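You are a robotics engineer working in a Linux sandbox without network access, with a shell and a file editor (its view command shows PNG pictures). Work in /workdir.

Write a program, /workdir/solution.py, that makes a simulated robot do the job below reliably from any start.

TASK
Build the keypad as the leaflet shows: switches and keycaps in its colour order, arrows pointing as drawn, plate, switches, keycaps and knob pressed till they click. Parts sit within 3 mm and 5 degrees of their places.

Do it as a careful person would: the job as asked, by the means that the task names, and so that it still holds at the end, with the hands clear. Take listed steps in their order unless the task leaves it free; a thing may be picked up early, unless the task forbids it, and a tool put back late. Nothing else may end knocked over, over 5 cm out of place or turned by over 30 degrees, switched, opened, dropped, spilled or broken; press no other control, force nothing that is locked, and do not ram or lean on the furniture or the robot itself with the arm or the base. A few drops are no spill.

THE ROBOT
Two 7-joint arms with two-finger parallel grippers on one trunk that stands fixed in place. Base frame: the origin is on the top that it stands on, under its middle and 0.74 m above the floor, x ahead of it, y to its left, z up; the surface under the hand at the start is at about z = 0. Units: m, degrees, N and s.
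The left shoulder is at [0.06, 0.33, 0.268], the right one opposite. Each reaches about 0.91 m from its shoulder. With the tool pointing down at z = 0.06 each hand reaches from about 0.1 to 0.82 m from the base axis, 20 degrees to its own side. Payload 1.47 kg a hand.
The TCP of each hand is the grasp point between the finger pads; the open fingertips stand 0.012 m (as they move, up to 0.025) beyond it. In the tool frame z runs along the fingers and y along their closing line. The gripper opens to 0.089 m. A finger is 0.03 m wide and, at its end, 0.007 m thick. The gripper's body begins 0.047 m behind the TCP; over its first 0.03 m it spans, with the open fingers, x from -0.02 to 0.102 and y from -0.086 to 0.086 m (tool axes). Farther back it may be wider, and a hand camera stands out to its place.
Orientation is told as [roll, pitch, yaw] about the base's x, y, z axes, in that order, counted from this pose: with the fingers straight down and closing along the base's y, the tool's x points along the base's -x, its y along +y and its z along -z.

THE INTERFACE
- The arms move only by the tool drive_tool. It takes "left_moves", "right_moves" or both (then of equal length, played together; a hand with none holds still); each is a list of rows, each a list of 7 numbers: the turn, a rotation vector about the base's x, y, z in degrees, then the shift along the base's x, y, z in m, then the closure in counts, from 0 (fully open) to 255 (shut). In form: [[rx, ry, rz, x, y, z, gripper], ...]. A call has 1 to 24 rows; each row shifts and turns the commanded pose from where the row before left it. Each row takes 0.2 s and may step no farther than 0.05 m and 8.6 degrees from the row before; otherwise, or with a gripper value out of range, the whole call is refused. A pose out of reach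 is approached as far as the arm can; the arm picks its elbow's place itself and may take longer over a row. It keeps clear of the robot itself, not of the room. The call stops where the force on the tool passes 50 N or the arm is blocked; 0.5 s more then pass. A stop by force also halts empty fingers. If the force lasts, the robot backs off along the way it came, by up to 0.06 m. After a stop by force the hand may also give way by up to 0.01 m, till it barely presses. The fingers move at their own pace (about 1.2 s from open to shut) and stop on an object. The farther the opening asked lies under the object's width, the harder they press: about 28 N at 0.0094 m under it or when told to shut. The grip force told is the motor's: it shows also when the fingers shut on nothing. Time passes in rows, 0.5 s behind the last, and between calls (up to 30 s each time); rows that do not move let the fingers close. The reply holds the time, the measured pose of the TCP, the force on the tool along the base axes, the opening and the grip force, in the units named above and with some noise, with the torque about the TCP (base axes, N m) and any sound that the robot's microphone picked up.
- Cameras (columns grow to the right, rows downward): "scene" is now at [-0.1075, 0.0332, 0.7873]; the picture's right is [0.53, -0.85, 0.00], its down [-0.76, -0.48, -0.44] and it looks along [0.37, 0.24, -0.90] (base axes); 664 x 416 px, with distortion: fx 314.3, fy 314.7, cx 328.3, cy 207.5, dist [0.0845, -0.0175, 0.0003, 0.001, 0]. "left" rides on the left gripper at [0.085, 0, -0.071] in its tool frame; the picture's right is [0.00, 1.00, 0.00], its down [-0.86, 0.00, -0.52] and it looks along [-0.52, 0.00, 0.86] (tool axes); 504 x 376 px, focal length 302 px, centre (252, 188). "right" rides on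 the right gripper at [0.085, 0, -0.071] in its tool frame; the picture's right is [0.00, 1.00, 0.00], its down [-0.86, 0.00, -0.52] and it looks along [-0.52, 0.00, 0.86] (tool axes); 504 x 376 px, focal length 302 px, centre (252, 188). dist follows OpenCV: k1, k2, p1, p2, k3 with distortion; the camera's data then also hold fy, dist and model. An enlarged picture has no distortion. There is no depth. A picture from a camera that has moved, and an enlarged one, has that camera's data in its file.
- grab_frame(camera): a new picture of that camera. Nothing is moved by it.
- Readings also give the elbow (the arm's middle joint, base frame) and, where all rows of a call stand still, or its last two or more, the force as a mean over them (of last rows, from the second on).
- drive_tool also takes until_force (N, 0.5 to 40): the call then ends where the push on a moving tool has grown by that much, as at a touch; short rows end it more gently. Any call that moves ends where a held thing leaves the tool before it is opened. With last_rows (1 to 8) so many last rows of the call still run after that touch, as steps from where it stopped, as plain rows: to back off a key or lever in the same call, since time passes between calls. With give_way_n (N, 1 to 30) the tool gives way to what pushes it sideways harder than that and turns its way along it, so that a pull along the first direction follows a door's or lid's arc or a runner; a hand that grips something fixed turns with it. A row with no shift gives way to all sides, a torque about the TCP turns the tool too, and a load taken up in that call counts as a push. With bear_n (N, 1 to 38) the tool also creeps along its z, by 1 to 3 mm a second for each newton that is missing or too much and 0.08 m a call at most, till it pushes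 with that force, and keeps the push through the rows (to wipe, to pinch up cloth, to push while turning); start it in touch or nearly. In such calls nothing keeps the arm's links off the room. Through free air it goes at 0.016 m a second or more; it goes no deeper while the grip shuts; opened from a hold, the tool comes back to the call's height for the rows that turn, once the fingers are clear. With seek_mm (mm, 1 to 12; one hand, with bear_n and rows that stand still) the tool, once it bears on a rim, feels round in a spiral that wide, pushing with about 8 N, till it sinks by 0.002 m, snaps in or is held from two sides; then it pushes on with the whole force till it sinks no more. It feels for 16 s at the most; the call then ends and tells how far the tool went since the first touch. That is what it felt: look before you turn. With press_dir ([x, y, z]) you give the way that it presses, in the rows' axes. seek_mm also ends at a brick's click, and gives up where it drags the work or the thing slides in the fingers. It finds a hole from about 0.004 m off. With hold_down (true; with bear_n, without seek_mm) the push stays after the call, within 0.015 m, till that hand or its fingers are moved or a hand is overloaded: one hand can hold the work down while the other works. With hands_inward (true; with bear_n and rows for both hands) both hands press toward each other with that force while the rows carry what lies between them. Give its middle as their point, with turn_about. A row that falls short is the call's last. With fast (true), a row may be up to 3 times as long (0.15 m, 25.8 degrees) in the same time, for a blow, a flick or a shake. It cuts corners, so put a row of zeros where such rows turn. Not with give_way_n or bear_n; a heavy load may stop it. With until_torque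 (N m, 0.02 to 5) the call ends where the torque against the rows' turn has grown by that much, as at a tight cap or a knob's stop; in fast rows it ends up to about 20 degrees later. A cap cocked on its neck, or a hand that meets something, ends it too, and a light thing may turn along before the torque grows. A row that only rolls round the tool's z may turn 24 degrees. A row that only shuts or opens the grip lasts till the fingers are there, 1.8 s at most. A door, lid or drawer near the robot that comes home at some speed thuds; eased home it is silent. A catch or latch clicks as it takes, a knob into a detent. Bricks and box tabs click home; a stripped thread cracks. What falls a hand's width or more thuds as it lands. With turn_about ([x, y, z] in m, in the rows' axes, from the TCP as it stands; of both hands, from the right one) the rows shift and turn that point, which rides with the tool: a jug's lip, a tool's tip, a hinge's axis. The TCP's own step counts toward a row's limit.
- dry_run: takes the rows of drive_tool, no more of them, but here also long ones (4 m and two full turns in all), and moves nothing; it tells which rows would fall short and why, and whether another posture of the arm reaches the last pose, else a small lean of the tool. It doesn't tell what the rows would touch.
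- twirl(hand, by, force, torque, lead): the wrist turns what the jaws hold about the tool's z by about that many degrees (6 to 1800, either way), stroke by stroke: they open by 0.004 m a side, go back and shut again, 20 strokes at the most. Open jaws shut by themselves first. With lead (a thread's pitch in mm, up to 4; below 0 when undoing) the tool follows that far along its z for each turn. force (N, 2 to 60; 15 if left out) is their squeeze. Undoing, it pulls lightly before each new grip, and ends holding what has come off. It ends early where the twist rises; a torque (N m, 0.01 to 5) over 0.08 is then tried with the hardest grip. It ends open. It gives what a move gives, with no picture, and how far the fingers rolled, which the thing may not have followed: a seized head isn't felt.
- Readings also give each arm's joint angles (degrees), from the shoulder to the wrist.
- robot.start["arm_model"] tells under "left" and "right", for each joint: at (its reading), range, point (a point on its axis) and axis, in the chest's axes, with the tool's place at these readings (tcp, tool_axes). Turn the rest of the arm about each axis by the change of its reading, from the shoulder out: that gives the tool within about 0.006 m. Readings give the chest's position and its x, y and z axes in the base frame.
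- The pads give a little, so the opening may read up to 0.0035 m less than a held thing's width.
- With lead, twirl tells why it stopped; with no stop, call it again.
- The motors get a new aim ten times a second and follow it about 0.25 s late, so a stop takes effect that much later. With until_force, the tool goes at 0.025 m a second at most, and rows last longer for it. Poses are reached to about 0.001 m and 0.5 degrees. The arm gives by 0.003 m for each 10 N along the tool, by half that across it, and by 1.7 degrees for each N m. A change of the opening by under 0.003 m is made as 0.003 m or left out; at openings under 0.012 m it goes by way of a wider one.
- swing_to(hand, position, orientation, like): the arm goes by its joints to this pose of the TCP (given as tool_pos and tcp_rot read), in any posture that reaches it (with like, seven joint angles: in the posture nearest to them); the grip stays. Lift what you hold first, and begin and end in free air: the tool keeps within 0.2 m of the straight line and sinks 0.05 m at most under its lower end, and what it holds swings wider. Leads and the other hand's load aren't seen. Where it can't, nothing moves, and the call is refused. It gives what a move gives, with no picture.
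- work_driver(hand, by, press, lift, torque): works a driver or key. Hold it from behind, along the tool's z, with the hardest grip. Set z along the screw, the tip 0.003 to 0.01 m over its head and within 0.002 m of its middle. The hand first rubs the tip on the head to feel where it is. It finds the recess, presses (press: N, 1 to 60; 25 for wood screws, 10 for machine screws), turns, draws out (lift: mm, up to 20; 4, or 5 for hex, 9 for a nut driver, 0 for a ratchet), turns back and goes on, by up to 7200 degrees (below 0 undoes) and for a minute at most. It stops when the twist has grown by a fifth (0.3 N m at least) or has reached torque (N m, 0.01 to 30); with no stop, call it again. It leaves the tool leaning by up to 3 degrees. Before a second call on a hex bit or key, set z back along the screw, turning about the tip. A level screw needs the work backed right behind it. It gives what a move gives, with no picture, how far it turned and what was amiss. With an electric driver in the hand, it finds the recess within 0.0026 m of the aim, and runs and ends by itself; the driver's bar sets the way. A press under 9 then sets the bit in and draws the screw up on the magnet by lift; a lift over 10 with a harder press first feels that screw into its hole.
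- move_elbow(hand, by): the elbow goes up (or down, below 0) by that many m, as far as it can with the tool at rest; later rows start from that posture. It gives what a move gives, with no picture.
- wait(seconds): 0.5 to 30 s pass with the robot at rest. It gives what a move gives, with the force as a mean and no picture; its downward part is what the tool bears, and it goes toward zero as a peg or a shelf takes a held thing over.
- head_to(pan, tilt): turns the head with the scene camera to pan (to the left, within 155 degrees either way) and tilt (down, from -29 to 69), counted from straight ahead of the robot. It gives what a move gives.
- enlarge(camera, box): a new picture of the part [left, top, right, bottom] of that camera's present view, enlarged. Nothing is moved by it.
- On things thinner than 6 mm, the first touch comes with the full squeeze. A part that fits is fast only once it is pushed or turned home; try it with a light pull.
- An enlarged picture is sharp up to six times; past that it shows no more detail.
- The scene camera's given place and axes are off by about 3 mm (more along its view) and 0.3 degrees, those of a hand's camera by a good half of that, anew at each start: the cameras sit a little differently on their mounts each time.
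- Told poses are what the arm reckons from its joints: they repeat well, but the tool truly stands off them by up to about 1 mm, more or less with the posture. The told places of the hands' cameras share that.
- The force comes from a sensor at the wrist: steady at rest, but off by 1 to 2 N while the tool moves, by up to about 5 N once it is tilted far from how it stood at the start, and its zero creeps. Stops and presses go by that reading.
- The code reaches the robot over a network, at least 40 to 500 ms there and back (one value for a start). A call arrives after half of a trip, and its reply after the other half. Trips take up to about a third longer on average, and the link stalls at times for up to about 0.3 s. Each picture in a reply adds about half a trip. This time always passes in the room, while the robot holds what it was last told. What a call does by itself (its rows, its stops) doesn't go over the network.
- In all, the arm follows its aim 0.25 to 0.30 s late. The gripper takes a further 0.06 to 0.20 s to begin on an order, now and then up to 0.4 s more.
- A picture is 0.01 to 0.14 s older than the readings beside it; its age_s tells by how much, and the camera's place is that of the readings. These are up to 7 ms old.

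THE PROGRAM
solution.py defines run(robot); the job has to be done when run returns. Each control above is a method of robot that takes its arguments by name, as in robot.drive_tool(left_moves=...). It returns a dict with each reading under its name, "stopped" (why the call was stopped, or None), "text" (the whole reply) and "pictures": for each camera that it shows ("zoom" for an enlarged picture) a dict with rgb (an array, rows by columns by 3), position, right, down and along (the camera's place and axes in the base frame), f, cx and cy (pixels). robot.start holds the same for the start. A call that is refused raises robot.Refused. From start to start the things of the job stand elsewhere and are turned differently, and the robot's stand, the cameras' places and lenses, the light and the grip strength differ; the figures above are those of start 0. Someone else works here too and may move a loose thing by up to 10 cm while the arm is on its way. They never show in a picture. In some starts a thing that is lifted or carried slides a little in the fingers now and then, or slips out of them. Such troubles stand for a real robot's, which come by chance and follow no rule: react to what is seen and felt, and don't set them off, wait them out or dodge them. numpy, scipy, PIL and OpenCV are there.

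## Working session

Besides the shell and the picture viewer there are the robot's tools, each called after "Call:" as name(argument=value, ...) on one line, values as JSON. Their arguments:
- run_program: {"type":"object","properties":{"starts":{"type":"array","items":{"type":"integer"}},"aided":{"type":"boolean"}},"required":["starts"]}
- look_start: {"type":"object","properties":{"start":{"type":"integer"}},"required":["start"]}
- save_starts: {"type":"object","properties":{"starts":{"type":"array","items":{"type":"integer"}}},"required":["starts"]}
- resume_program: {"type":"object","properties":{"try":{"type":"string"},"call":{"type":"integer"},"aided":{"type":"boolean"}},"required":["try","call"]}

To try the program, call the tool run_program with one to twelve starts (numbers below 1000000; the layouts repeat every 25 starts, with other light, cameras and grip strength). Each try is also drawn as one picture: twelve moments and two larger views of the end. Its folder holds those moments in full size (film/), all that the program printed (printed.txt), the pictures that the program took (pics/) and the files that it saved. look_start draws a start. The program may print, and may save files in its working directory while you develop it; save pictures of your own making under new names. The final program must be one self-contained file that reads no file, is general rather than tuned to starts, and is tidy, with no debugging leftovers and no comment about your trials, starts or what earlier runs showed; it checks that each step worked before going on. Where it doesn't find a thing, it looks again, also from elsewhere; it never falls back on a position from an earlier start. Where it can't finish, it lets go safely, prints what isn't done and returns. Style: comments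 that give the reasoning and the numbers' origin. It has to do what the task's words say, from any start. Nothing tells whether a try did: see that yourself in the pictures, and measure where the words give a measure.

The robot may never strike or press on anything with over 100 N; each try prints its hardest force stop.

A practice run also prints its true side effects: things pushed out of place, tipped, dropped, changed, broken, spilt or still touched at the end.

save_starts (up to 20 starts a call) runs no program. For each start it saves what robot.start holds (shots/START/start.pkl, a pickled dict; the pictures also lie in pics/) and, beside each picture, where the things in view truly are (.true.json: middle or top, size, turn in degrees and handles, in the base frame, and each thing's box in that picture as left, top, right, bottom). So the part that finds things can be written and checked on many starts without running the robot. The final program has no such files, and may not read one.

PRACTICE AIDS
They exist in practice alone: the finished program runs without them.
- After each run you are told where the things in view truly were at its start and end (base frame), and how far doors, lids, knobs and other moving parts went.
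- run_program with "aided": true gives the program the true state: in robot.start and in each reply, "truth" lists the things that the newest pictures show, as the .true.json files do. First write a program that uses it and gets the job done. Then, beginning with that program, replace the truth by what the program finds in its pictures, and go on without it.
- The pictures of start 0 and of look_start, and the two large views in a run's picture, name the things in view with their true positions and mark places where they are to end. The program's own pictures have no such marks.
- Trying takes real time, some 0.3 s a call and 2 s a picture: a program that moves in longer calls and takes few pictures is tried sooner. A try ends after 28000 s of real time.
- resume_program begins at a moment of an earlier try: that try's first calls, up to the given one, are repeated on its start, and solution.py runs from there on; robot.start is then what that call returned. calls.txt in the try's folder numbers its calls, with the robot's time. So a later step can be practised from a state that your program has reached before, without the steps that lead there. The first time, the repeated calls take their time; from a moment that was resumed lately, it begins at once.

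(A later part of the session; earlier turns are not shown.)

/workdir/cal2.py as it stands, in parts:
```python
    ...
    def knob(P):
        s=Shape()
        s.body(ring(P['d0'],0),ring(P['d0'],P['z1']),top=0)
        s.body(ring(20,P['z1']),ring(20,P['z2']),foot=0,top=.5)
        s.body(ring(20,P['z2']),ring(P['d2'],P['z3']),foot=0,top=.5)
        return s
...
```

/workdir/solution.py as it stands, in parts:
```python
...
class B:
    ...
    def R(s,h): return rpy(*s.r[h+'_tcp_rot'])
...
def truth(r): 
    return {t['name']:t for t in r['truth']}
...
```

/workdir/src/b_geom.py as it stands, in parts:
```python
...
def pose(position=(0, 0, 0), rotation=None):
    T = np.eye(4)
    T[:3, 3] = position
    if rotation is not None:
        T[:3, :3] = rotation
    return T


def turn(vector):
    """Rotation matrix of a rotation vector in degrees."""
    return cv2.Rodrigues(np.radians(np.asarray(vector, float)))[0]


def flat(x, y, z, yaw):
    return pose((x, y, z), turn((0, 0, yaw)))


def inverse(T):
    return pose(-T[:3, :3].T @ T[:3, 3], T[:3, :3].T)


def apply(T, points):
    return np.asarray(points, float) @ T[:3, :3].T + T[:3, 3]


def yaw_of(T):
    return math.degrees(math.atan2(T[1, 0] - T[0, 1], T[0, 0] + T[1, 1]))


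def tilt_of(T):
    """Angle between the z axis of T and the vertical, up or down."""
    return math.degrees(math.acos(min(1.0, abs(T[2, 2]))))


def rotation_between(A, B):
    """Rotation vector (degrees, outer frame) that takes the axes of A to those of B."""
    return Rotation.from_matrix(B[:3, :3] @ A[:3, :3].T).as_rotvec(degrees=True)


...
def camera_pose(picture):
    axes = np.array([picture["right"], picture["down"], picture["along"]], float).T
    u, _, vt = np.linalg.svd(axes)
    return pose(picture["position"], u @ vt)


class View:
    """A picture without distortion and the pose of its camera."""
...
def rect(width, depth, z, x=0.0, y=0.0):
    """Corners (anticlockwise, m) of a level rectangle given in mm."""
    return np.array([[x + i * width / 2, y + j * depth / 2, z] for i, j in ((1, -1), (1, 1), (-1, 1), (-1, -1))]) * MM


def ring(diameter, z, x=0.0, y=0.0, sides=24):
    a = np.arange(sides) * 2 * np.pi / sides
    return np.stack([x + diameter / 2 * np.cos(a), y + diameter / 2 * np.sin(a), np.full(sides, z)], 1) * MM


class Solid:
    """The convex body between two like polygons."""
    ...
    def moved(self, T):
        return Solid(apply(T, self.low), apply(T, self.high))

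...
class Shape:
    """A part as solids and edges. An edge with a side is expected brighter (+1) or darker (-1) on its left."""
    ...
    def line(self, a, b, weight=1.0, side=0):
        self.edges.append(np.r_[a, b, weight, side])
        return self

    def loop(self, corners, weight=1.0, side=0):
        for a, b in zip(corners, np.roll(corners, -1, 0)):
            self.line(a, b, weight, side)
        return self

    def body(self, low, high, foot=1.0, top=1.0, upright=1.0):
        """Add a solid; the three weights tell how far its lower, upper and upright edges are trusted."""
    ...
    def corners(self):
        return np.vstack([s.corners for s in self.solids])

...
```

View /workdir/start0/pics/000_scene.png

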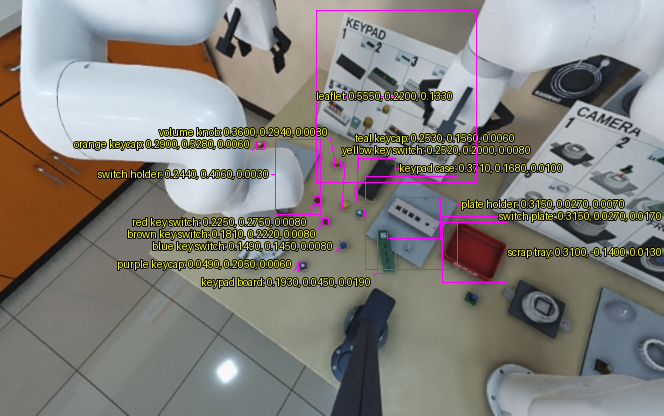

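```bash
cd /workdir && cat > src/c_parts.py <<'E'


# ---------------------------------------------------------------------------
# The parts of the kit. Sizes are in mm as measured in close views; each part's
# origin is the middle of its underside, and x runs along the row to the knob.
# ---------------------------------------------------------------------------

KEY_X = (-45.0, -26.0, -7.0, 12.0)
KNOB_X = 40.0
PIN_X = 60.4
CASE_TOP = 14.0


def case_shape():
    shape = Shape().body(rect(131.7, 50, 0), rect(131.7, 50, 9.5), foot=0.5, top=0.3, upright=0.3)
    shape.body(rect(129.2, 50, 9.5), rect(129.2, 50, CASE_TOP), foot=0, upright=0.3)
    shape.loop(rect(113, 33.4, CASE_TOP))
    for x in (-PIN_X, PIN_X):
        shape.body(ring(4, CASE_TOP, x), ring(4, 18.5, x), top=0)
        shape.body(ring(4, 18.5, x), ring(2, 20.5, x), foot=0)
    return shape


def board_shape():
    shape = Shape().body(rect(110, 30, 0), rect(110, 30, 1.6), foot=0.5, upright=0)
    for x in KEY_X:
        shape.body(rect(10.8, 5.7, 1.6, x), rect(10.8, 5.7, 3.5, x), upright=0)
    shape.body(rect(12, 12, 1.6, KNOB_X), rect(12, 12, 3.5, KNOB_X), foot=0, upright=0)
    shape.body(ring(9, 3.5, KNOB_X), ring(9, 10, KNOB_X))
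    shape.body(ring(6, 10, KNOB_X), ring(6, 19, KNOB_X))
    return shape.body(ring(6, 19, KNOB_X), ring(2.7, 20.5, KNOB_X), foot=0)


def plate_shape():
    shape = Shape().body(rect(130, 50.1, 0), rect(130, 50.1, 5), foot=0.5)
    for x in KEY_X:
        shape.loop(rect(14.07, 14.07, 5, x), 1, -1)
    for x, diameter in ((KNOB_X, 10.2), (-PIN_X, 4.3), (PIN_X, 4.3)):
        shape.loop(ring(diameter, 5, x), 1, -1)
    return shape


def switch_shape():
    shape = Shape().body(rect(13.9, 13.9, 1.2), rect(13.9, 13.9, 5), top=0)
    shape.body(rect(15.6, 15.6, 5), rect(15.6, 15.6, 6), top=0)
    shape.body(rect(14.6, 14.6, 6), rect(13.9, 13.9, 11.6), foot=0)
    shape.body(rect(4.06, 4.06, 11.6), rect(4.06, 4.06, 14.2), top=0.3)
    return shape.body(rect(4.06, 4.06, 14.2), rect(2.65, 2.65, 15.2), foot=0)


def cap_shape(arrow):
    """A keycap with a white arrow at that angle from its x axis, or with a white square if arrow is None."""
    shape = Shape().body(rect(17.8, 17.8, 0), rect(18, 18, 3.35), top=0.5)
    shape.body(rect(18, 18, 3.35), rect(14.66, 14.66, 10.88), foot=0)
    if arrow is None:
        return shape.loop(rect(6.4, 6.4, 11.16), 1, 1)
    triangle = np.array([[3.71, 0, 11.16], [-3.65, 4.28, 11.16], [-3.65, -4.28, 11.16]]) * MM
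    return shape.loop(triangle @ turn((0, 0, arrow)).T, 1, 1)


def knob_shape():
    shape = Shape().body(ring(19.5, 0), ring(19.5, 14.5), top=0.5)
    return shape.body(ring(19.5, 14.5), ring(18.7, 15), foot=0, top=0.5, upright=0)
E
cat > ex/h1.py <<'E'


DOWN = np.diag([-1.0, 1.0, -1.0])
FULL_OPENING = 0.0888
def tool_pose(x, y, z, yaw): return pose((x, y, z), turn((0, 0, yaw)) @ DOWN)
def heading(T): return yaw_of(T @ pose(rotation=DOWN))
def tip_reach(opening):
    return 0.055 * math.cos(math.asin((0.035465 - (FULL_OPENING - opening) / 2) / 0.055)) - 0.030039
def finger_marks():
    shape=Shape()
    for y in (1,-1):
        for a,b,side in (((-10,44.4,10.99),(10,44.4,10.99),1),((15,52.14,-4),(15,52.14,7),-1),((14.95,46.6,11.2),(14.95,50.6,11.2),1),((-14.28,44.4,-8),(-14.28,44.4,5),1)):
            shape.line(np.array(a)*(1,y,1)*MM,np.array(b)*(1,y,1)*MM,1,side*y)
    return shape
import pickle
LOG=open('log.txt','w')
def P(*a): print(*a,file=LOG,flush=True)
class Hand:
    def __init__(s,rig,name):
        s.rig=rig; s.name=name; s.base=np.array(rig.robot.start['arm_model'][name]['point'][0][:2]); s.counts=0
        s.read(rig.robot.start)
        if 'pictures' in rig.robot.start and name in rig.robot.start['pictures']:
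            s.told=inverse(s.T)@camera_pose(rig.robot.start['pictures'][name]); s.mount=s.told.copy()
    def read(s,r):
        n=s.name
        if n+'_tool_pos' not in r: return
        s.T=pose(r[n+'_tool_pos'],Rotation.from_euler('xyz',r[n+'_tcp_rot'],degrees=True).as_matrix()@DOWN)
        s.opening=r[n+'_opening']; s.force=np.array(r.get(n+'_mean force',r[n+'_wrist_force'])); s.joints=r[n+'_joint angles']
    def drive(s,rows,**o):
        for i in range(0,len(rows),24):
            r=s.rig.call('drive_tool',**{s.name+'_moves':[[*map(float,w),s.counts] for w in rows[i:i+24]]},**o)
            if r['stopped']: break
        return r
    def rows(s,poses,step=0.045):
        rows=[];A=s.T
        for B in poses:
            d=np.r_[rotation_between(A,B),B[:3,3]-A[:3,3]]; n=max(1,math.ceil(np.linalg.norm(d[:3])/8),math.ceil(np.linalg.norm(d[3:])/step))
            rows+=[d/n]*n; A=B
        return rows
    def move(s,*poses,step=0.045,**o): return s.drive(s.rows(poses,step),**o)
    def shift(s,d,step=0.045,**o): return s.move(pose(d)@s.T,step=step,**o)
    def polar(s,T):
        d=T[:2,3]-s.base; az=math.degrees(math.atan2(d[1],d[0])); h=heading(T)
        return np.array([np.hypot(*d),az,T[2,3],(h-az)%360]), rotation_between(pose(rotation=DOWN),flat(0,0,0,-h)@T)
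    def travel(s,T):
        a,la=s.polar(s.T); b,lb=s.polar(T); n=int(max(abs(b[1]-a[1])/5,abs(b[3]+b[1]-a[3]-a[1])/7.5,1))+1; out=[]
        for t in np.arange(1,n+1)/n:
            r,az,z,u=a+(b-a)*t; out.append(pose((*(s.base+r*np.array([math.cos(math.radians(az)),math.sin(math.radians(az))])),z),turn((0,0,az+u))@turn(la+(lb-la)*t)@DOWN))
        return s.move(*out)
    def grip(s,op):
        s.counts=int(round(255*(1-op/FULL_OPENING))); return s.drive([np.zeros(6)])
    def look(s,pts,box=None,margin=1.25):
        if box is None:
            d=apply(inverse(s.T@s.mount),pts); uv=d[:,:2]/d[:,2:]*301.6+(252,188); lo,hi=uv.min(0),uv.max(0)
            w=min(252,max(42,(hi-lo)[0]/2*margin,(hi-lo)[1]/2*margin*504/376)); h=np.array([w,w*376/504]); c=np.clip((lo+hi)/2,h,(504,376)-h)
            box=[int(round(v)) for v in (*(c-h),*(c+h))]
        r=s.rig.call('enlarge',camera=s.name,box=box); p=r['pictures']['zoom']
        s.T=camera_pose(p)@inverse(s.told); s.pic=p
        return View(p,s.T@s.mount)
    def calibrate(s):
        s.look(None,[72,110,432,376]); T,q=fit(View(s.pic,s.told),finger_marks(),np.eye(4),firm=(.004,.004,.004,.01,.01,.05),reaches=(14,10,6,4,3))
        s.mount=inverse(T)@s.told; P('calib',np.round(T[:3,3]*1000,2),q)
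    def show(s,tag=''):
        r=s.rig.r; P(tag,'#',s.rig.n,'t',r.get('t'),np.round(s.T[:3,3]*1000,1),round(heading(s.T),1),round(tilt_of(s.T),1),'F',s.force,'M',r.get(s.name+'_moment'),'op',s.opening,r.get(s.name+'_gripper_force'),r.get('stopped') or '',[(k,v) for k,v in r.items() if not k.startswith(('left_','right_','chest','head')) and k not in('t','text','stopped','pictures','truth')])
class Rig:
    def __init__(s,robot):
        s.robot=robot; s.n=0; s.r=robot.start; s.truth={}; s.hands={n:Hand(s,n) for n in('left','right')}; s.note(robot.start)
    def note(s,r):
        for t in r.get('truth',[]): s.truth[t['name']]=t
    def call(s,name,**k):
        r=getattr(s.robot,name)(**k); s.n+=1; s.note(r)
        if 'left_tool_pos' in r: s.r=r
        for h in s.hands.values(): h.read(r)
        return r
    def where(s,name):
        t=s.truth[name]; return flat(t['centre'][0],t['centre'][1],t['foot_top_z'][0],t['yaw'])
def desc(T): return f"p={np.round(T[:3,3]*1000,2)} yaw={yaw_of(T):.2f} tilt={tilt_of(T):.2f}"
def best_fit(v,sh,T,firm,d=1.5,n=1):
    c=[fit(v,sh,pose((i*d*MM,j*d*MM,0))@T,firm,reaches=(14,10,6,4,3,3),prior=T) for i in range(-n,n+1) for j in range(-n,n+1)]
    return max(c,key=lambda r:r[1])
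def fingers(hand,opening):
    t=tip_reach(opening)/MM+1; o=opening/2/MM
    return [(Solid(rect(30,8,t-60,0,y*(o+4)),rect(30,8,t,0,y*(o+4))).moved(hand.T),0.3*MM) for y in(1,-1)]
KEEP=[]
def keep(tag,hand,**k):
    KEEP.append(dict(tag=tag,pic=hand.pic,T=hand.T.copy(),mount=hand.mount,opening=hand.opening,truth=dict(hand.rig.truth),**k)); pickle.dump(KEEP,open('keep.pkl','wb'))
FL=(.01,.01,.002,.3,.3,10)
E
cat > ex/p1.py <<'E'
def run(robot):
    g=Rig(robot); L=g.hands['left']; R=g.hands['right']
    R.travel(tool_pose(.35,-.27,.3,200))
    L.travel(tool_pose(.3,.25,.15,180)); L.calibrate()
    C=g.where('keypad case'); B=g.where('keypad board'); 
    # case close-up
    cy=yaw_of(C); ty=cy+180
    L.travel(tool_pose(*C[:2,3],.09,ty)); v=L.look(apply(C,case_shape().corners())); C,q=best_fit(v,case_shape(),C,FL); P('case',desc(C),q); keep('case',L)
    L.travel(tool_pose(*B[:2,3],.09,yaw_of(B)+180)); v=L.look(apply(B,board_shape().corners())); B=g.where('keypad board'); B,q=best_fit(v,board_shape(),B,FL); P('board',desc(B),q); keep('board',L)
    # grip the board by the shaft
    L.grip(.02); G=tool_pose(.030,0,.0045+tip_reach(.008),180)
    L.travel(pose((0,0,.03))@B@G); L.move(B@G,step=.01,until_force=6); L.show('at board'); L.grip(0); L.show('gripped')
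    L.shift((0,0,.04)); L.show('lifted'); v=L.look(apply(L.T@inverse(G),board_shape().corners())); keep('board held',L); v.blockers=fingers(L,L.opening)
    H,q=best_fit(v,board_shape(),L.T@inverse(G),(.005,.005,.005,10,10,10)); P('held',desc(H),q); G=inverse(H)@L.T
    L.shift((0,0,.03)); seat=C@flat(0,0,.010,0)
    L.travel(pose((0,0,.04))@seat@G); L.move(pose((0,0,.012))@seat@G); v=L.look(apply(seat,board_shape().corners())); keep('board over',L); v.blockers=fingers(L,L.opening)
    H,q=best_fit(v,board_shape(),L.T@inverse(G),(.005,.005,.005,10,10,10)); P('held',desc(H),q,'want',desc(seat)); G=inverse(H)@L.T
    L.move(pose((0,0,.007))@seat@G); P(desc(L.T@inverse(G)))
    L.shift((0,0,-.015),step=.002,until_force=4); L.show('down'); P(desc(L.T@inverse(G)))
    L.grip(.02); L.shift((0,0,.06)); v=L.look(apply(C,case_shape().corners())); keep('board in',L); P(g.truth['keypad board'],g.truth['keypad case'])
    H,q=best_fit(v,board_shape(),seat,(.005,.005,.005,10,10,10)); P('board',desc(H),q)
    # plate
    T=g.where('switch plate'); L.grip(.07); L.travel(tool_pose(*T[:2,3],.09,yaw_of(T)+180)); v=L.look(apply(T,plate_shape().corners())); T=g.where('switch plate'); T,q=best_fit(v,plate_shape(),T,FL); P('plate',desc(T),q); keep('plate',L)
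    G=tool_pose(0,0,.0003+tip_reach(.05),180); L.move(pose((0,0,.02))@T@G); L.move(T@G,step=.01,until_force=6); L.show('at plate'); L.grip(.04); L.show('gripped'); L.shift((0,0,.06))
    seat=C@flat(0,0,.014,0); L.travel(pose((0,0,.05))@seat@G); L.move(pose((0,0,.022))@seat@G); v=L.look(apply(L.T@inverse(G),plate_shape().corners())); keep('plate over',L); v.blockers=fingers(L,L.opening)
    H,q=best_fit(v,plate_shape(),L.T@inverse(G),(.005,.005,.005,10,10,10)); P('held',desc(H),q,'want',desc(seat)); G=inverse(H)@L.T
    L.move(pose((0,0,.018))@seat@G); P(desc(L.T@inverse(G)))
    L.move(pose((0,0,.009))@seat@G); P(desc(L.T@inverse(G)))
    L.shift((0,0,-.015),step=.002,until_force=4); L.show('down'); P(desc(L.T@inverse(G)))
    for i in range(6):
        r=L.shift((0,0,-.0015)); L.show('push'); P(desc(L.T@inverse(G)))
        if 'click' in r['text']: P(r['text']); break
    L.shift((0,0,.003)); L.grip(.07); L.shift((0,0,.06)); v=L.look(apply(C,case_shape().corners())); keep('plate in',L); P(g.truth['switch plate'],g.truth['keypad case'])
    H,q=best_fit(v,plate_shape(),seat,(.005,.005,.005,10,10,10)); P('plate',desc(H),q); L.show('end')
E
cat src/[a-d]*.py ex/h1.py ex/p1.py > solution.py
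```

```text
(no output)
```

Call:
run_program(starts=[10], aided=true)

```text
start 10: the program ran to its end; ended at 90 s after 49 calls; force stops 0; side effects: none; picture: runs/012_start10/film.png
truly, at the start (base frame, m): keypad case middle [0.403, 0.169, 0.01], turned 179.0 degrees; keypad board middle [0.137, 0.205, 0.01], turned 17.0 degrees; switch plate middle [0.302, -0.031, 0.017], turned -90.0 degrees; red key switch middle [0.274, 0.13, 0.008], turned 57.0 degrees; blue key switch middle [0.145, 0.056, 0.008], turned -15.0 degrees; brown key switch middle [0.426, 0.337, 0.014], turned -155.0 degrees; yellow key switch middle [0.292, 0.181, 0.008], turned -38.0 degrees; green keycap middle [0.464, 0.273, 0.006], turned -2.0 degrees; orange keycap middle [0.431, 0.105, 0.006], turned 71.0 degrees; purple keycap middle [0.195, 0.264, 0.006], turned 162.0 degrees; teal keycap middle [0.15, 0.295, 0.006], turned -134.0 degrees; volume knob middle [0.297, 0.225, 0.008], turned 51.0 degrees; leaflet middle [0.593, 0.115, 0.133], turned -92.0 degrees; plate holder middle [0.302, -0.031, 0.007], turned -90.0 degrees; phone case pack middle [0.798, -0.034, 0.248], turned -90.0 degrees; scrap tray middle [0.36, -0.19, 0.013], turned -90.0 degrees
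truly, at the end (base frame, m): keypad case middle [0.403, 0.169, 0.01], turned 179.0 degrees; keypad board middle [0.137, 0.205, 0.01], turned 17.0 degrees; switch plate middle [0.403, 0.169, 0.02], turned 179.0 degrees; red key switch middle [0.274, 0.13, 0.008], turned 57.0 degrees; blue key switch middle [0.145, 0.056, 0.008], turned -15.0 degrees; brown key switch middle [0.426, 0.337, 0.014], turned -155.0 degrees; yellow key switch middle [0.292, 0.181, 0.008], turned -38.0 degrees; green keycap middle [0.464, 0.273, 0.006], turned -2.0 degrees; orange keycap middle [0.431, 0.105, 0.006], turned 71.0 degrees; purple keycap middle [0.195, 0.264, 0.006], turned 162.0 degrees; teal keycap middle [0.15, 0.295, 0.006], turned -134.0 degrees; volume knob middle [0.297, 0.225, 0.008], turned 51.0 degrees; leaflet middle [0.593, 0.115, 0.133], turned -92.0 degrees; switch holder middle [0.32, 0.337, 0.003], turned -90.0 degrees; plate holder middle [0.302, -0.031, 0.007], turned -90.0 degrees; scrap tray middle [0.36, -0.19, 0.013], turned -90.0 degrees
```

```bash
cd /workdir && cat runs/012_start10/log.txt
```

```text
calib [-1.26 -0.37  0.8 ] 0.9951556579060413
case p=[403.18 168.78   0.83] yaw=179.07 tilt=0.36 0.9139567899201647
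board p=[137.68 204.74  -0.31] yaw=16.97 tilt=0.21 0.9131754445739989
at board # 13 t 34.7 [152.9 204.6  73.5] -163.9 0.6 F [-0.5  0.5  0. ] M [-0.08, -0.06, 0.01] op 0.0205 0.1  [('left hand out of reach, approached as far as the arm can', 'row 2 (row 2: joint 2, 4 at its end (1 is at the shoulder); short by 0.01 m and 1.0 degrees)'), ("left joints allow a turn about the tool's z of", [220.0, -50.0])]
gripped # 14 t 36.3 [152.8 204.5  73.5] -163.9 0.5 F [-0.41  0.4   0.06] M [-0.07, -0.05, 0.0] op 0.0 21.1  [("left joints allow a turn about the tool's z of", [220.0, -50.0])]
lifted # 15 t 37.5 [153.  205.  113.2] -163.9 0.4 F [-0.5  0.2 -0.3] M [-0.03, -0.07, 0.0] op 0.0 21.1  [("left joints allow a turn about the tool's z of", [220.0, -80.0])]
held p=[126.02 195.63  91.06] yaw=17.90 tilt=1.98 0.32523593435481296
held p=[404.4  169.79  25.78] yaw=179.66 tilt=1.85 0.5302441575453467 want p=[403.12 168.78  10.83] yaw=179.07 tilt=0.36
p=[403.09 168.76  17.16] yaw=178.83 tilt=0.06
down # 23 t 51.5 [374.3 168.5  37.4] -3.4 3.2 F [-0.1  0.9  1.7] M [-0.03, 0.01, 0.01] op 0.0 20.4 stopped in row 3 (left hand): the force on the tool changed by as much as was asked; the commanded pose now lies on the row's line, as far along as the tool got [("left joints allow a turn about the tool's z of", [70.0, -280.0]), ('stopped in row 3 (left hand)', "the force on the tool changed by as much as was asked; the commanded pose now lies on the row's line, as far along as the tool got")]
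p=[403.13 168.9   16.02] yaw=178.82 tilt=0.15
{'name': 'keypad board', 'centre': [0.137, 0.205, 0.01], 'size': [0.11, 0.03, 0.02], 'yaw': 17.0, 'tilt': 0, 'foot_top_z': [0.0, 0.021]} {'name': 'keypad case', 'centre': [0.403, 0.169, 0.01], 'size': [0.132, 0.05, 0.021], 'yaw': 179.0, 'tilt': 0, 'foot_top_z': [0.0, 0.021]}
board p=[397.5  168.29  20.96] yaw=178.75 tilt=4.20 0.4978828791178493
plate p=[301.71 -31.27  13.92] yaw=-90.09 tilt=0.02 0.9512384482061773
at plate # 31 t 64.4 [302.7 -31.6  36.7] 90.3 0.0 F [ 0.3  0.1 -0.1] M [0.0, 0.05, 0.01] op 0.0698 0.1  [("left joints allow a turn about the tool's z of", [190.0, -160.0])]
gripped # 32 t 66.2 [302.6 -31.5  36.9] 90.3 0.0 F [-0.11  0.27  0.25] M [0.04, -0.04, 0.01] op 0.05 26.9  [("left joints allow a turn about the tool's z of", [190.0, -160.0])]
held p=[403.88 168.26  36.36] yaw=179.15 tilt=0.34 0.9731437276250547 want p=[403.09 168.78  14.83] yaw=179.07 tilt=0.36
p=[402.85 169.56  32.6 ] yaw=179.21 tilt=0.32
p=[403.61 167.79  24.21] yaw=179.11 tilt=0.69
down # 39 t 77.2 [402.2 168.6  41.9] -1.0 0.7 F [ 0.2  0.1 -0.6] M [0.0, 0.04, -0.01] op 0.05 27.3 stopped in row 5 (left hand): the force on the tool changed by as much as was asked; the commanded pose now lies on the row's line, as far along as the tool got [("left joints allow a turn about the tool's z of", [70.0, -270.0]), ('stopped in row 5 (left hand)', "the force on the tool changed by as much as was asked; the commanded pose now lies on the row's line, as far along as the tool got")]
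p=[403.27 168.59  19.1 ] yaw=179.11 tilt=0.59
push # 40 t 78.4 [402.4 168.6  40.6] -1.0 0.8 F [-0.2  0.4 -0.8] M [-0.04, -0.02, 0.01] op 0.05 27.0  [("left joints allow a turn about the tool's z of", [70.0, -270.0])]
p=[403.51 168.59  17.81] yaw=179.11 tilt=0.69
push # 41 t 79.7 [402.4 168.5  40.1] -1.0 0.6 F [-0.1  0.3  1.1] M [0.0, 0.07, 0.0] op 0.05 27.2  [("left joints allow a turn about the tool's z of", [70.0, -270.0])]
p=[403.43 168.49  17.3 ] yaw=179.11 tilt=0.49
push # 42 t 80.9 [402.2 168.6  40. ] -1.0 0.5 F [-0.6  0.6  4.4] M [-0.03, 0.17, 0.0] op 0.05 27.6  [("left joints allow a turn about the tool's z of", [70.0, -270.0])]
p=[403.19 168.59  17.2 ] yaw=179.11 tilt=0.39
push # 43 t 82.1 [402.3 168.6  39.9] -1.0 0.5 F [-1.7  1.9  9.3] M [-0.01, 0.21, 0.0] op 0.05 27.4  [("left joints allow a turn about the tool's z of", [70.0, -270.0])]
p=[403.29 168.59  17.1 ] yaw=179.11 tilt=0.39
push # 44 t 83.3 [402.4 168.6  39.9] -1.0 0.5 F [-2.5  2.5 11.4] M [0.01, 0.21, 0.01] op 0.05 26.8  [("left joints allow a turn about the tool's z of", [70.0, -270.0])]
p=[403.39 168.59  17.1 ] yaw=179.11 tilt=0.39
push # 45 t 84.5 [402.4 168.6  39.9] -1.0 0.5 F [-3.2  3.2 13.7] M [0.01, 0.21, 0.03] op 0.05 26.4  [("left joints allow a turn about the tool's z of", [70.0, -270.0])]
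p=[403.39 168.59  17.1 ] yaw=179.11 tilt=0.39
{'name': 'switch plate', 'centre': [0.403, 0.169, 0.02], 'size': [0.13, 0.05, 0.005], 'yaw': 179.0, 'tilt': 0, 'foot_top_z': [0.017, 0.022]} {'name': 'keypad case', 'centre': [0.403, 0.169, 0.01], 'size': [0.132, 0.05, 0.021], 'yaw': 179.0, 'tilt': 0, 'foot_top_z': [0.0, 0.021]}
plate p=[403.09 168.32  17.2 ] yaw=179.11 tilt=0.14 0.9510973899049662
end # 49 t 89.0 [402.1 168.   96.2] -1.0 0.5 F [-0.2  0.2 -0.1] M [-0.01, -0.03, 0.0] op 0.0695 0.0  [("left joints allow a turn about the tool's z of", [70.0, -280.0])]
```

View /workdir/runs/012_start10/film.png

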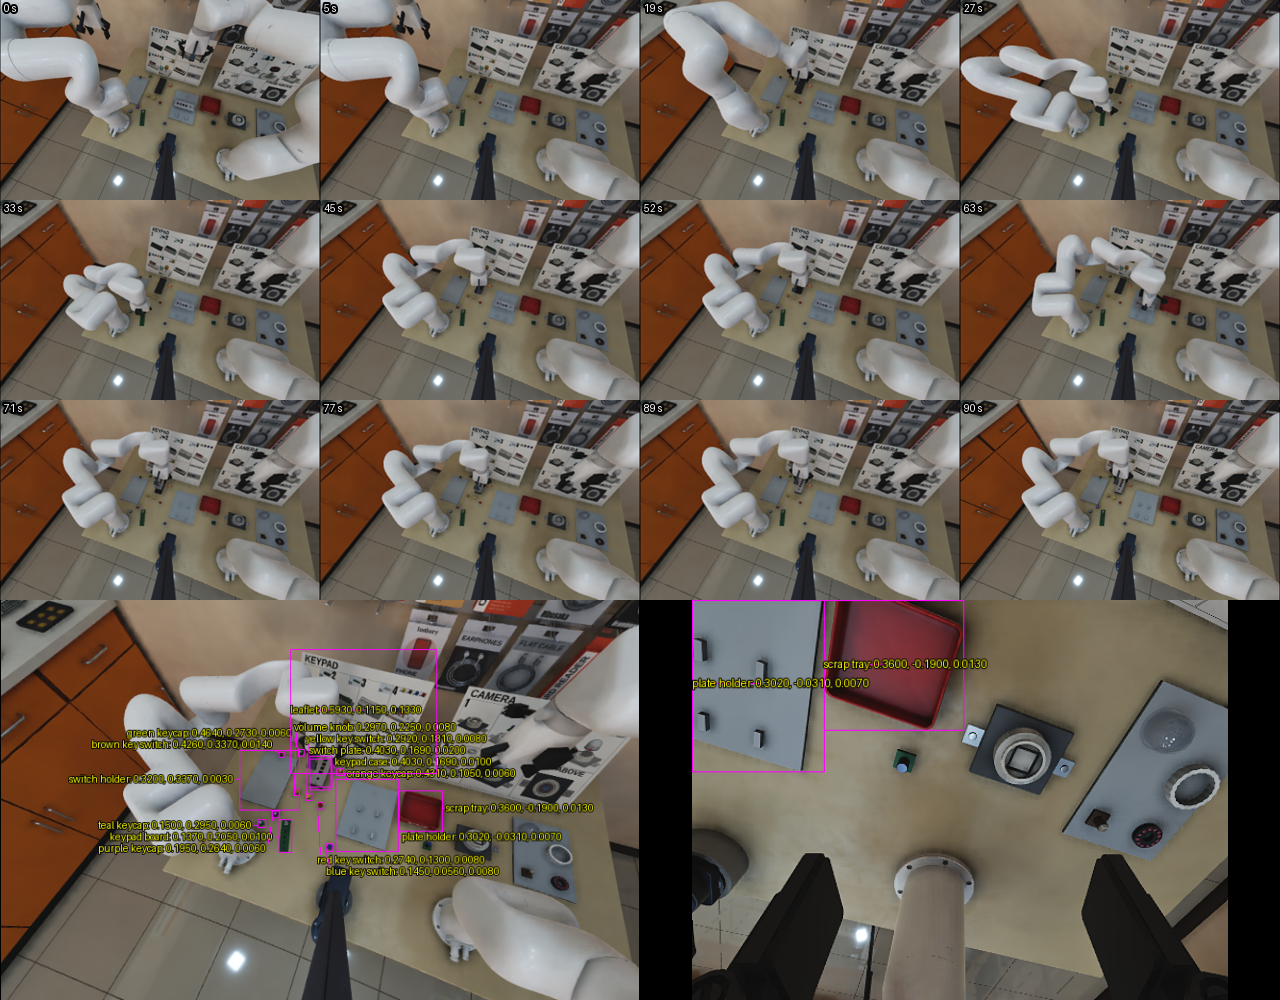

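```bash
cd /workdir && sed -i "s/r.get('stopped') or '',\[(k,v) for k,v in r.items() if not k.startswith(('left_','right_','chest','head'))/(r.get('stopped') or '')[:70],[(k,v) for k,v in r.items() if not k.startswith(('left_','right_','chest','head','left joints','right joints','stopped'))/" ex/h1.py && cat > ex/p2.py <<'E'
FREE=(.005,.005,.005,10,10,10)
def okyaw(h,T,G):
    u=h.polar(T@G)[0][3]; return 28<u<332
def fetch(g,L,name,shape,Gs,op,close,seat):
    T=g.where(name); G=[G for G in Gs if okyaw(L,T,G) and okyaw(L,seat,G)][0]
    L.grip(op); L.travel(pose((0,0,.05))@T@G); v=L.look(apply(T,shape.corners())); T0=T; T=g.where(name)
    if np.linalg.norm(T[:3,3]-T0[:3,3])>.005: L.travel(pose((0,0,.05))@T@G); v=L.look(apply(T,shape.corners()))
    v.blockers=fingers(L,L.opening); T,q=best_fit(v,shape,T,FL); P(name,desc(T),q); keep(name,L); T=flat(*T[:2,3],g.where(name)[2,3],yaw_of(T))
    L.move(pose((0,0,.01))@T@G); L.move(T@G,step=.005); L.show('at'); L.grip(close); L.show('gripped'); G=inverse(T)@L.T
    L.shift((0,0,.07)); return G
def held(L,name,shape,G,seat):
    v=L.look(apply(L.T@inverse(G),shape.corners()),margin=1.4); keep(name+' held',L,G=G); v.blockers=fingers(L,L.opening)
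    H,q=best_fit(v,shape,L.T@inverse(G),FREE); P('held',desc(H),q,'expected',desc(L.T@inverse(G)),'want',desc(seat)); return inverse(H)@L.T
def creep(L,G,seat,z0,z1):
    for z in np.arange(z0,z1,-.002):
        L.move(pose((0,0,z))@seat@G); P('  ',desc(L.T@inverse(G)),L.force)
def push(L,G,n=14,top=38):
    for i in range(n):
        r=L.drive([(0,0,0,0,0,-.0015)]); L.show('push'); P('   ',desc(L.T@inverse(G)))
        if 'click' in r['text']: P(r['text']); break
        if L.force[2]>top or r['stopped']: break
    L.drive([(0,0,0,0,0,max(0,L.force[2])*.0003)])
def run(robot):
    g=Rig(robot); L=g.hands['left']; R=g.hands['right']
    R.travel(tool_pose(.35,-.27,.3,200))
    L.travel(tool_pose(.3,.25,.15,180)); L.calibrate()
    C=g.where('keypad case')
    L.travel(tool_pose(*C[:2,3],.09,yaw_of(C))); v=L.look(apply(C,case_shape().corners())); C,q=best_fit(v,case_shape(),g.where('keypad case'),FL); P('case',desc(C),q); keep('case',L)
    C=flat(*C[:2,3],0,yaw_of(C))
    sh=board_shape(); seat=C@flat(0,0,.010,0)
    G=fetch(g,L,'keypad board',sh,[tool_pose(.032,0,.0045+tip_reach(.008),a) for a in(0,180)],.02,0,seat)
    L.travel(pose((0,0,.04))@seat@G); L.move(pose((0,0,.012))@seat@G); G=held(L,'board',sh,G,seat)
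    creep(L,G,seat,.009,.004); r=L.shift((0,0,-.015),step=.002,until_force=4); L.show('down'); P(desc(L.T@inverse(G)))
    L.grip(.02); L.shift((0,0,.06)); v=L.look(apply(C,case_shape().corners())); keep('board in',L); P(g.truth['keypad board'],g.truth['keypad case'])
    H,q=best_fit(v,sh,seat,FREE); P('board',desc(H),q)
    sh=plate_shape(); seat=C@flat(0,0,.014,0)
    G=fetch(g,L,'switch plate',sh,[tool_pose(0,0,.0003+tip_reach(.05),a) for a in(0,180)],.07,.04,seat)
    L.travel(pose((0,0,.05))@seat@G); L.move(pose((0,0,.022))@seat@G); G=held(L,'plate',sh,G,seat)
    creep(L,G,seat,.019,.005); push(L,G,20)
    L.grip(.07); L.shift((0,0,.06)); v=L.look(apply(C,case_shape().corners())); keep('plate in',L); P(g.truth['switch plate'],g.truth['keypad case'])
    H,q=best_fit(v,sh,seat,FREE); P('plate',desc(H),q); L.show('end')
    C=flat(*H[:2,3],0,yaw_of(H))
    sh=switch_shape(); seat=C@flat(-.045,0,.014,0)
    G=fetch(g,L,'red key switch',sh,[tool_pose(.005,0,.0063+tip_reach(.014),a) for a in(0,180)],.028,.005,seat)
    L.travel(pose((0,0,.05))@seat@G); L.move(pose((0,0,.012))@seat@G); G=held(L,'switch',sh,G,seat)
    creep(L,G,seat,.009,.004); push(L,G,20)
    L.grip(.022); L.shift((0,0,.03)); v=L.look(apply(seat,sh.corners()),margin=2); keep('switch in',L); P(g.truth['red key switch'],g.truth['switch plate'])
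    v.blockers=fingers(L,L.opening); H,q=best_fit(v,sh,seat,FREE); P('switch',desc(H),q); L.shift((0,0,.04)); L.show('end')
    sh=cap_shape(-90); seat=C@flat(-.045,0,.0256,0)
    G=fetch(g,L,'purple keycap',sh,[tool_pose(.0065,0,.0008+tip_reach(.018),a) for a in(0,180)],.032,.009,seat)
    L.travel(pose((0,0,.05))@seat@G); L.move(pose((0,0,.012))@seat@G); G=held(L,'cap',sh,G,seat)
    creep(L,G,seat,.009,.004); push(L,G,20)
    L.grip(.026); L.shift((0,0,.03)); v=L.look(apply(seat,sh.corners()),margin=2); keep('cap in',L); P(g.truth['purple keycap'],g.truth['red key switch'])
    v.blockers=fingers(L,L.opening); H,q=best_fit(v,sh,seat,FREE); P('cap',desc(H),q); L.shift((0,0,.04)); L.show('end')
    sh=knob_shape(); seat=C@flat(.04,0,.021,0)
    G=fetch(g,L,'volume knob',sh,[tool_pose(.0,0,.003+tip_reach(.019),a) for a in(0,180)],.034,.009,seat)
    L.travel(pose((0,0,.05))@seat@G); L.move(pose((0,0,.018))@seat@G); G0=G; G=held(L,'knob',sh,G,seat); H=L.T@inverse(G); G=inverse(flat(*H[:3,3],yaw_of(seat)))@L.T
    creep(L,G,seat,.015,.008); push(L,G,20)
    L.grip(.03); L.shift((0,0,.03)); v=L.look(apply(seat,sh.corners()),margin=2); keep('knob in',L); P(g.truth['volume knob'])
    v.blockers=fingers(L,L.opening); H,q=best_fit(v,sh,seat,FREE); P('knob',desc(H),q); L.shift((0,0,.04)); L.show('end')
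E
cat src/[a-d]*.py ex/h1.py ex/p2.py > solution.py
```

```text
(no output)
```

Call:
run_program(starts=[8], aided=true)

```text
start 8: the program ran to its end; ended at 224 s after 164 calls; force stops 0; side effects: none; picture: runs/013_start8/film.png
truly, at the start (base frame, m): keypad case middle [0.359, 0.181, 0.01], turned -159.0 degrees; keypad board middle [0.238, 0.153, 0.01], turned -67.0 degrees; switch plate middle [0.328, 0.018, 0.017], turned -87.0 degrees; red key switch middle [0.185, -0.02, 0.008], turned 98.0 degrees; green keycap middle [0.122, 0.256, 0.006], turned -96.0 degrees; orange keycap middle [0.412, 0.304, 0.01], turned 21.0 degrees; purple keycap middle [0.2, 0.241, 0.006], turned -95.0 degrees; teal keycap middle [0.404, 0.375, 0.012], turned -106.0 degrees; volume knob middle [0.172, 0.06, 0.008], turned -92.0 degrees; leaflet middle [0.567, 0.134, 0.133], turned -90.0 degrees; plate holder middle [0.328, 0.018, 0.007], turned -87.0 degrees; switch holder middle [0.301, 0.375, 0.003], turned -93.0 degrees; phone case pack middle [0.798, -0.034, 0.248], turned -90.0 degrees; scrap tray middle [0.36, -0.19, 0.013], turned -90.0 degrees; earphone pack middle [0.787, -0.187, 0.248], turned -90.0 degrees; holder pack middle [0.8, -0.034, 0.488], turned -90.0 degrees
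truly, at the end (base frame, m): keypad case middle [0.36, 0.181, 0.01], turned -159.0 degrees; keypad board middle [0.36, 0.18, 0.022], turned -159.0 degrees; switch plate middle [0.36, 0.181, 0.019], turned -159.0 degrees; blue key switch middle [0.337, 0.437, 0.014], turned -159.0 degrees; brown key switch middle [0.28, 0.385, 0.014], turned 89.0 degrees; green keycap middle [0.122, 0.256, 0.006], turned -96.0 degrees; orange keycap middle [0.412, 0.304, 0.01], turned 21.0 degrees; purple keycap middle [0.196, 0.241, 0.006], turned -97.0 degrees; teal keycap middle [0.404, 0.375, 0.012], turned -106.0 degrees; volume knob middle [0.323, 0.166, 0.03], turned -161.0 degrees; plate holder middle [0.328, 0.018, 0.007], turned -87.0 degrees; switch holder middle [0.301, 0.375, 0.003], turned -93.0 degrees; leaflet middle [0.567, 0.134, 0.133], turned -90.0 degrees; scrap tray middle [0.36, -0.19, 0.013], turned -90.0 degrees; new lens middle [0.25, -0.23, 0.012], turned -90.0 degrees; leaflet middle [0.599, -0.4, 0.133], turned -90.0 degrees
```

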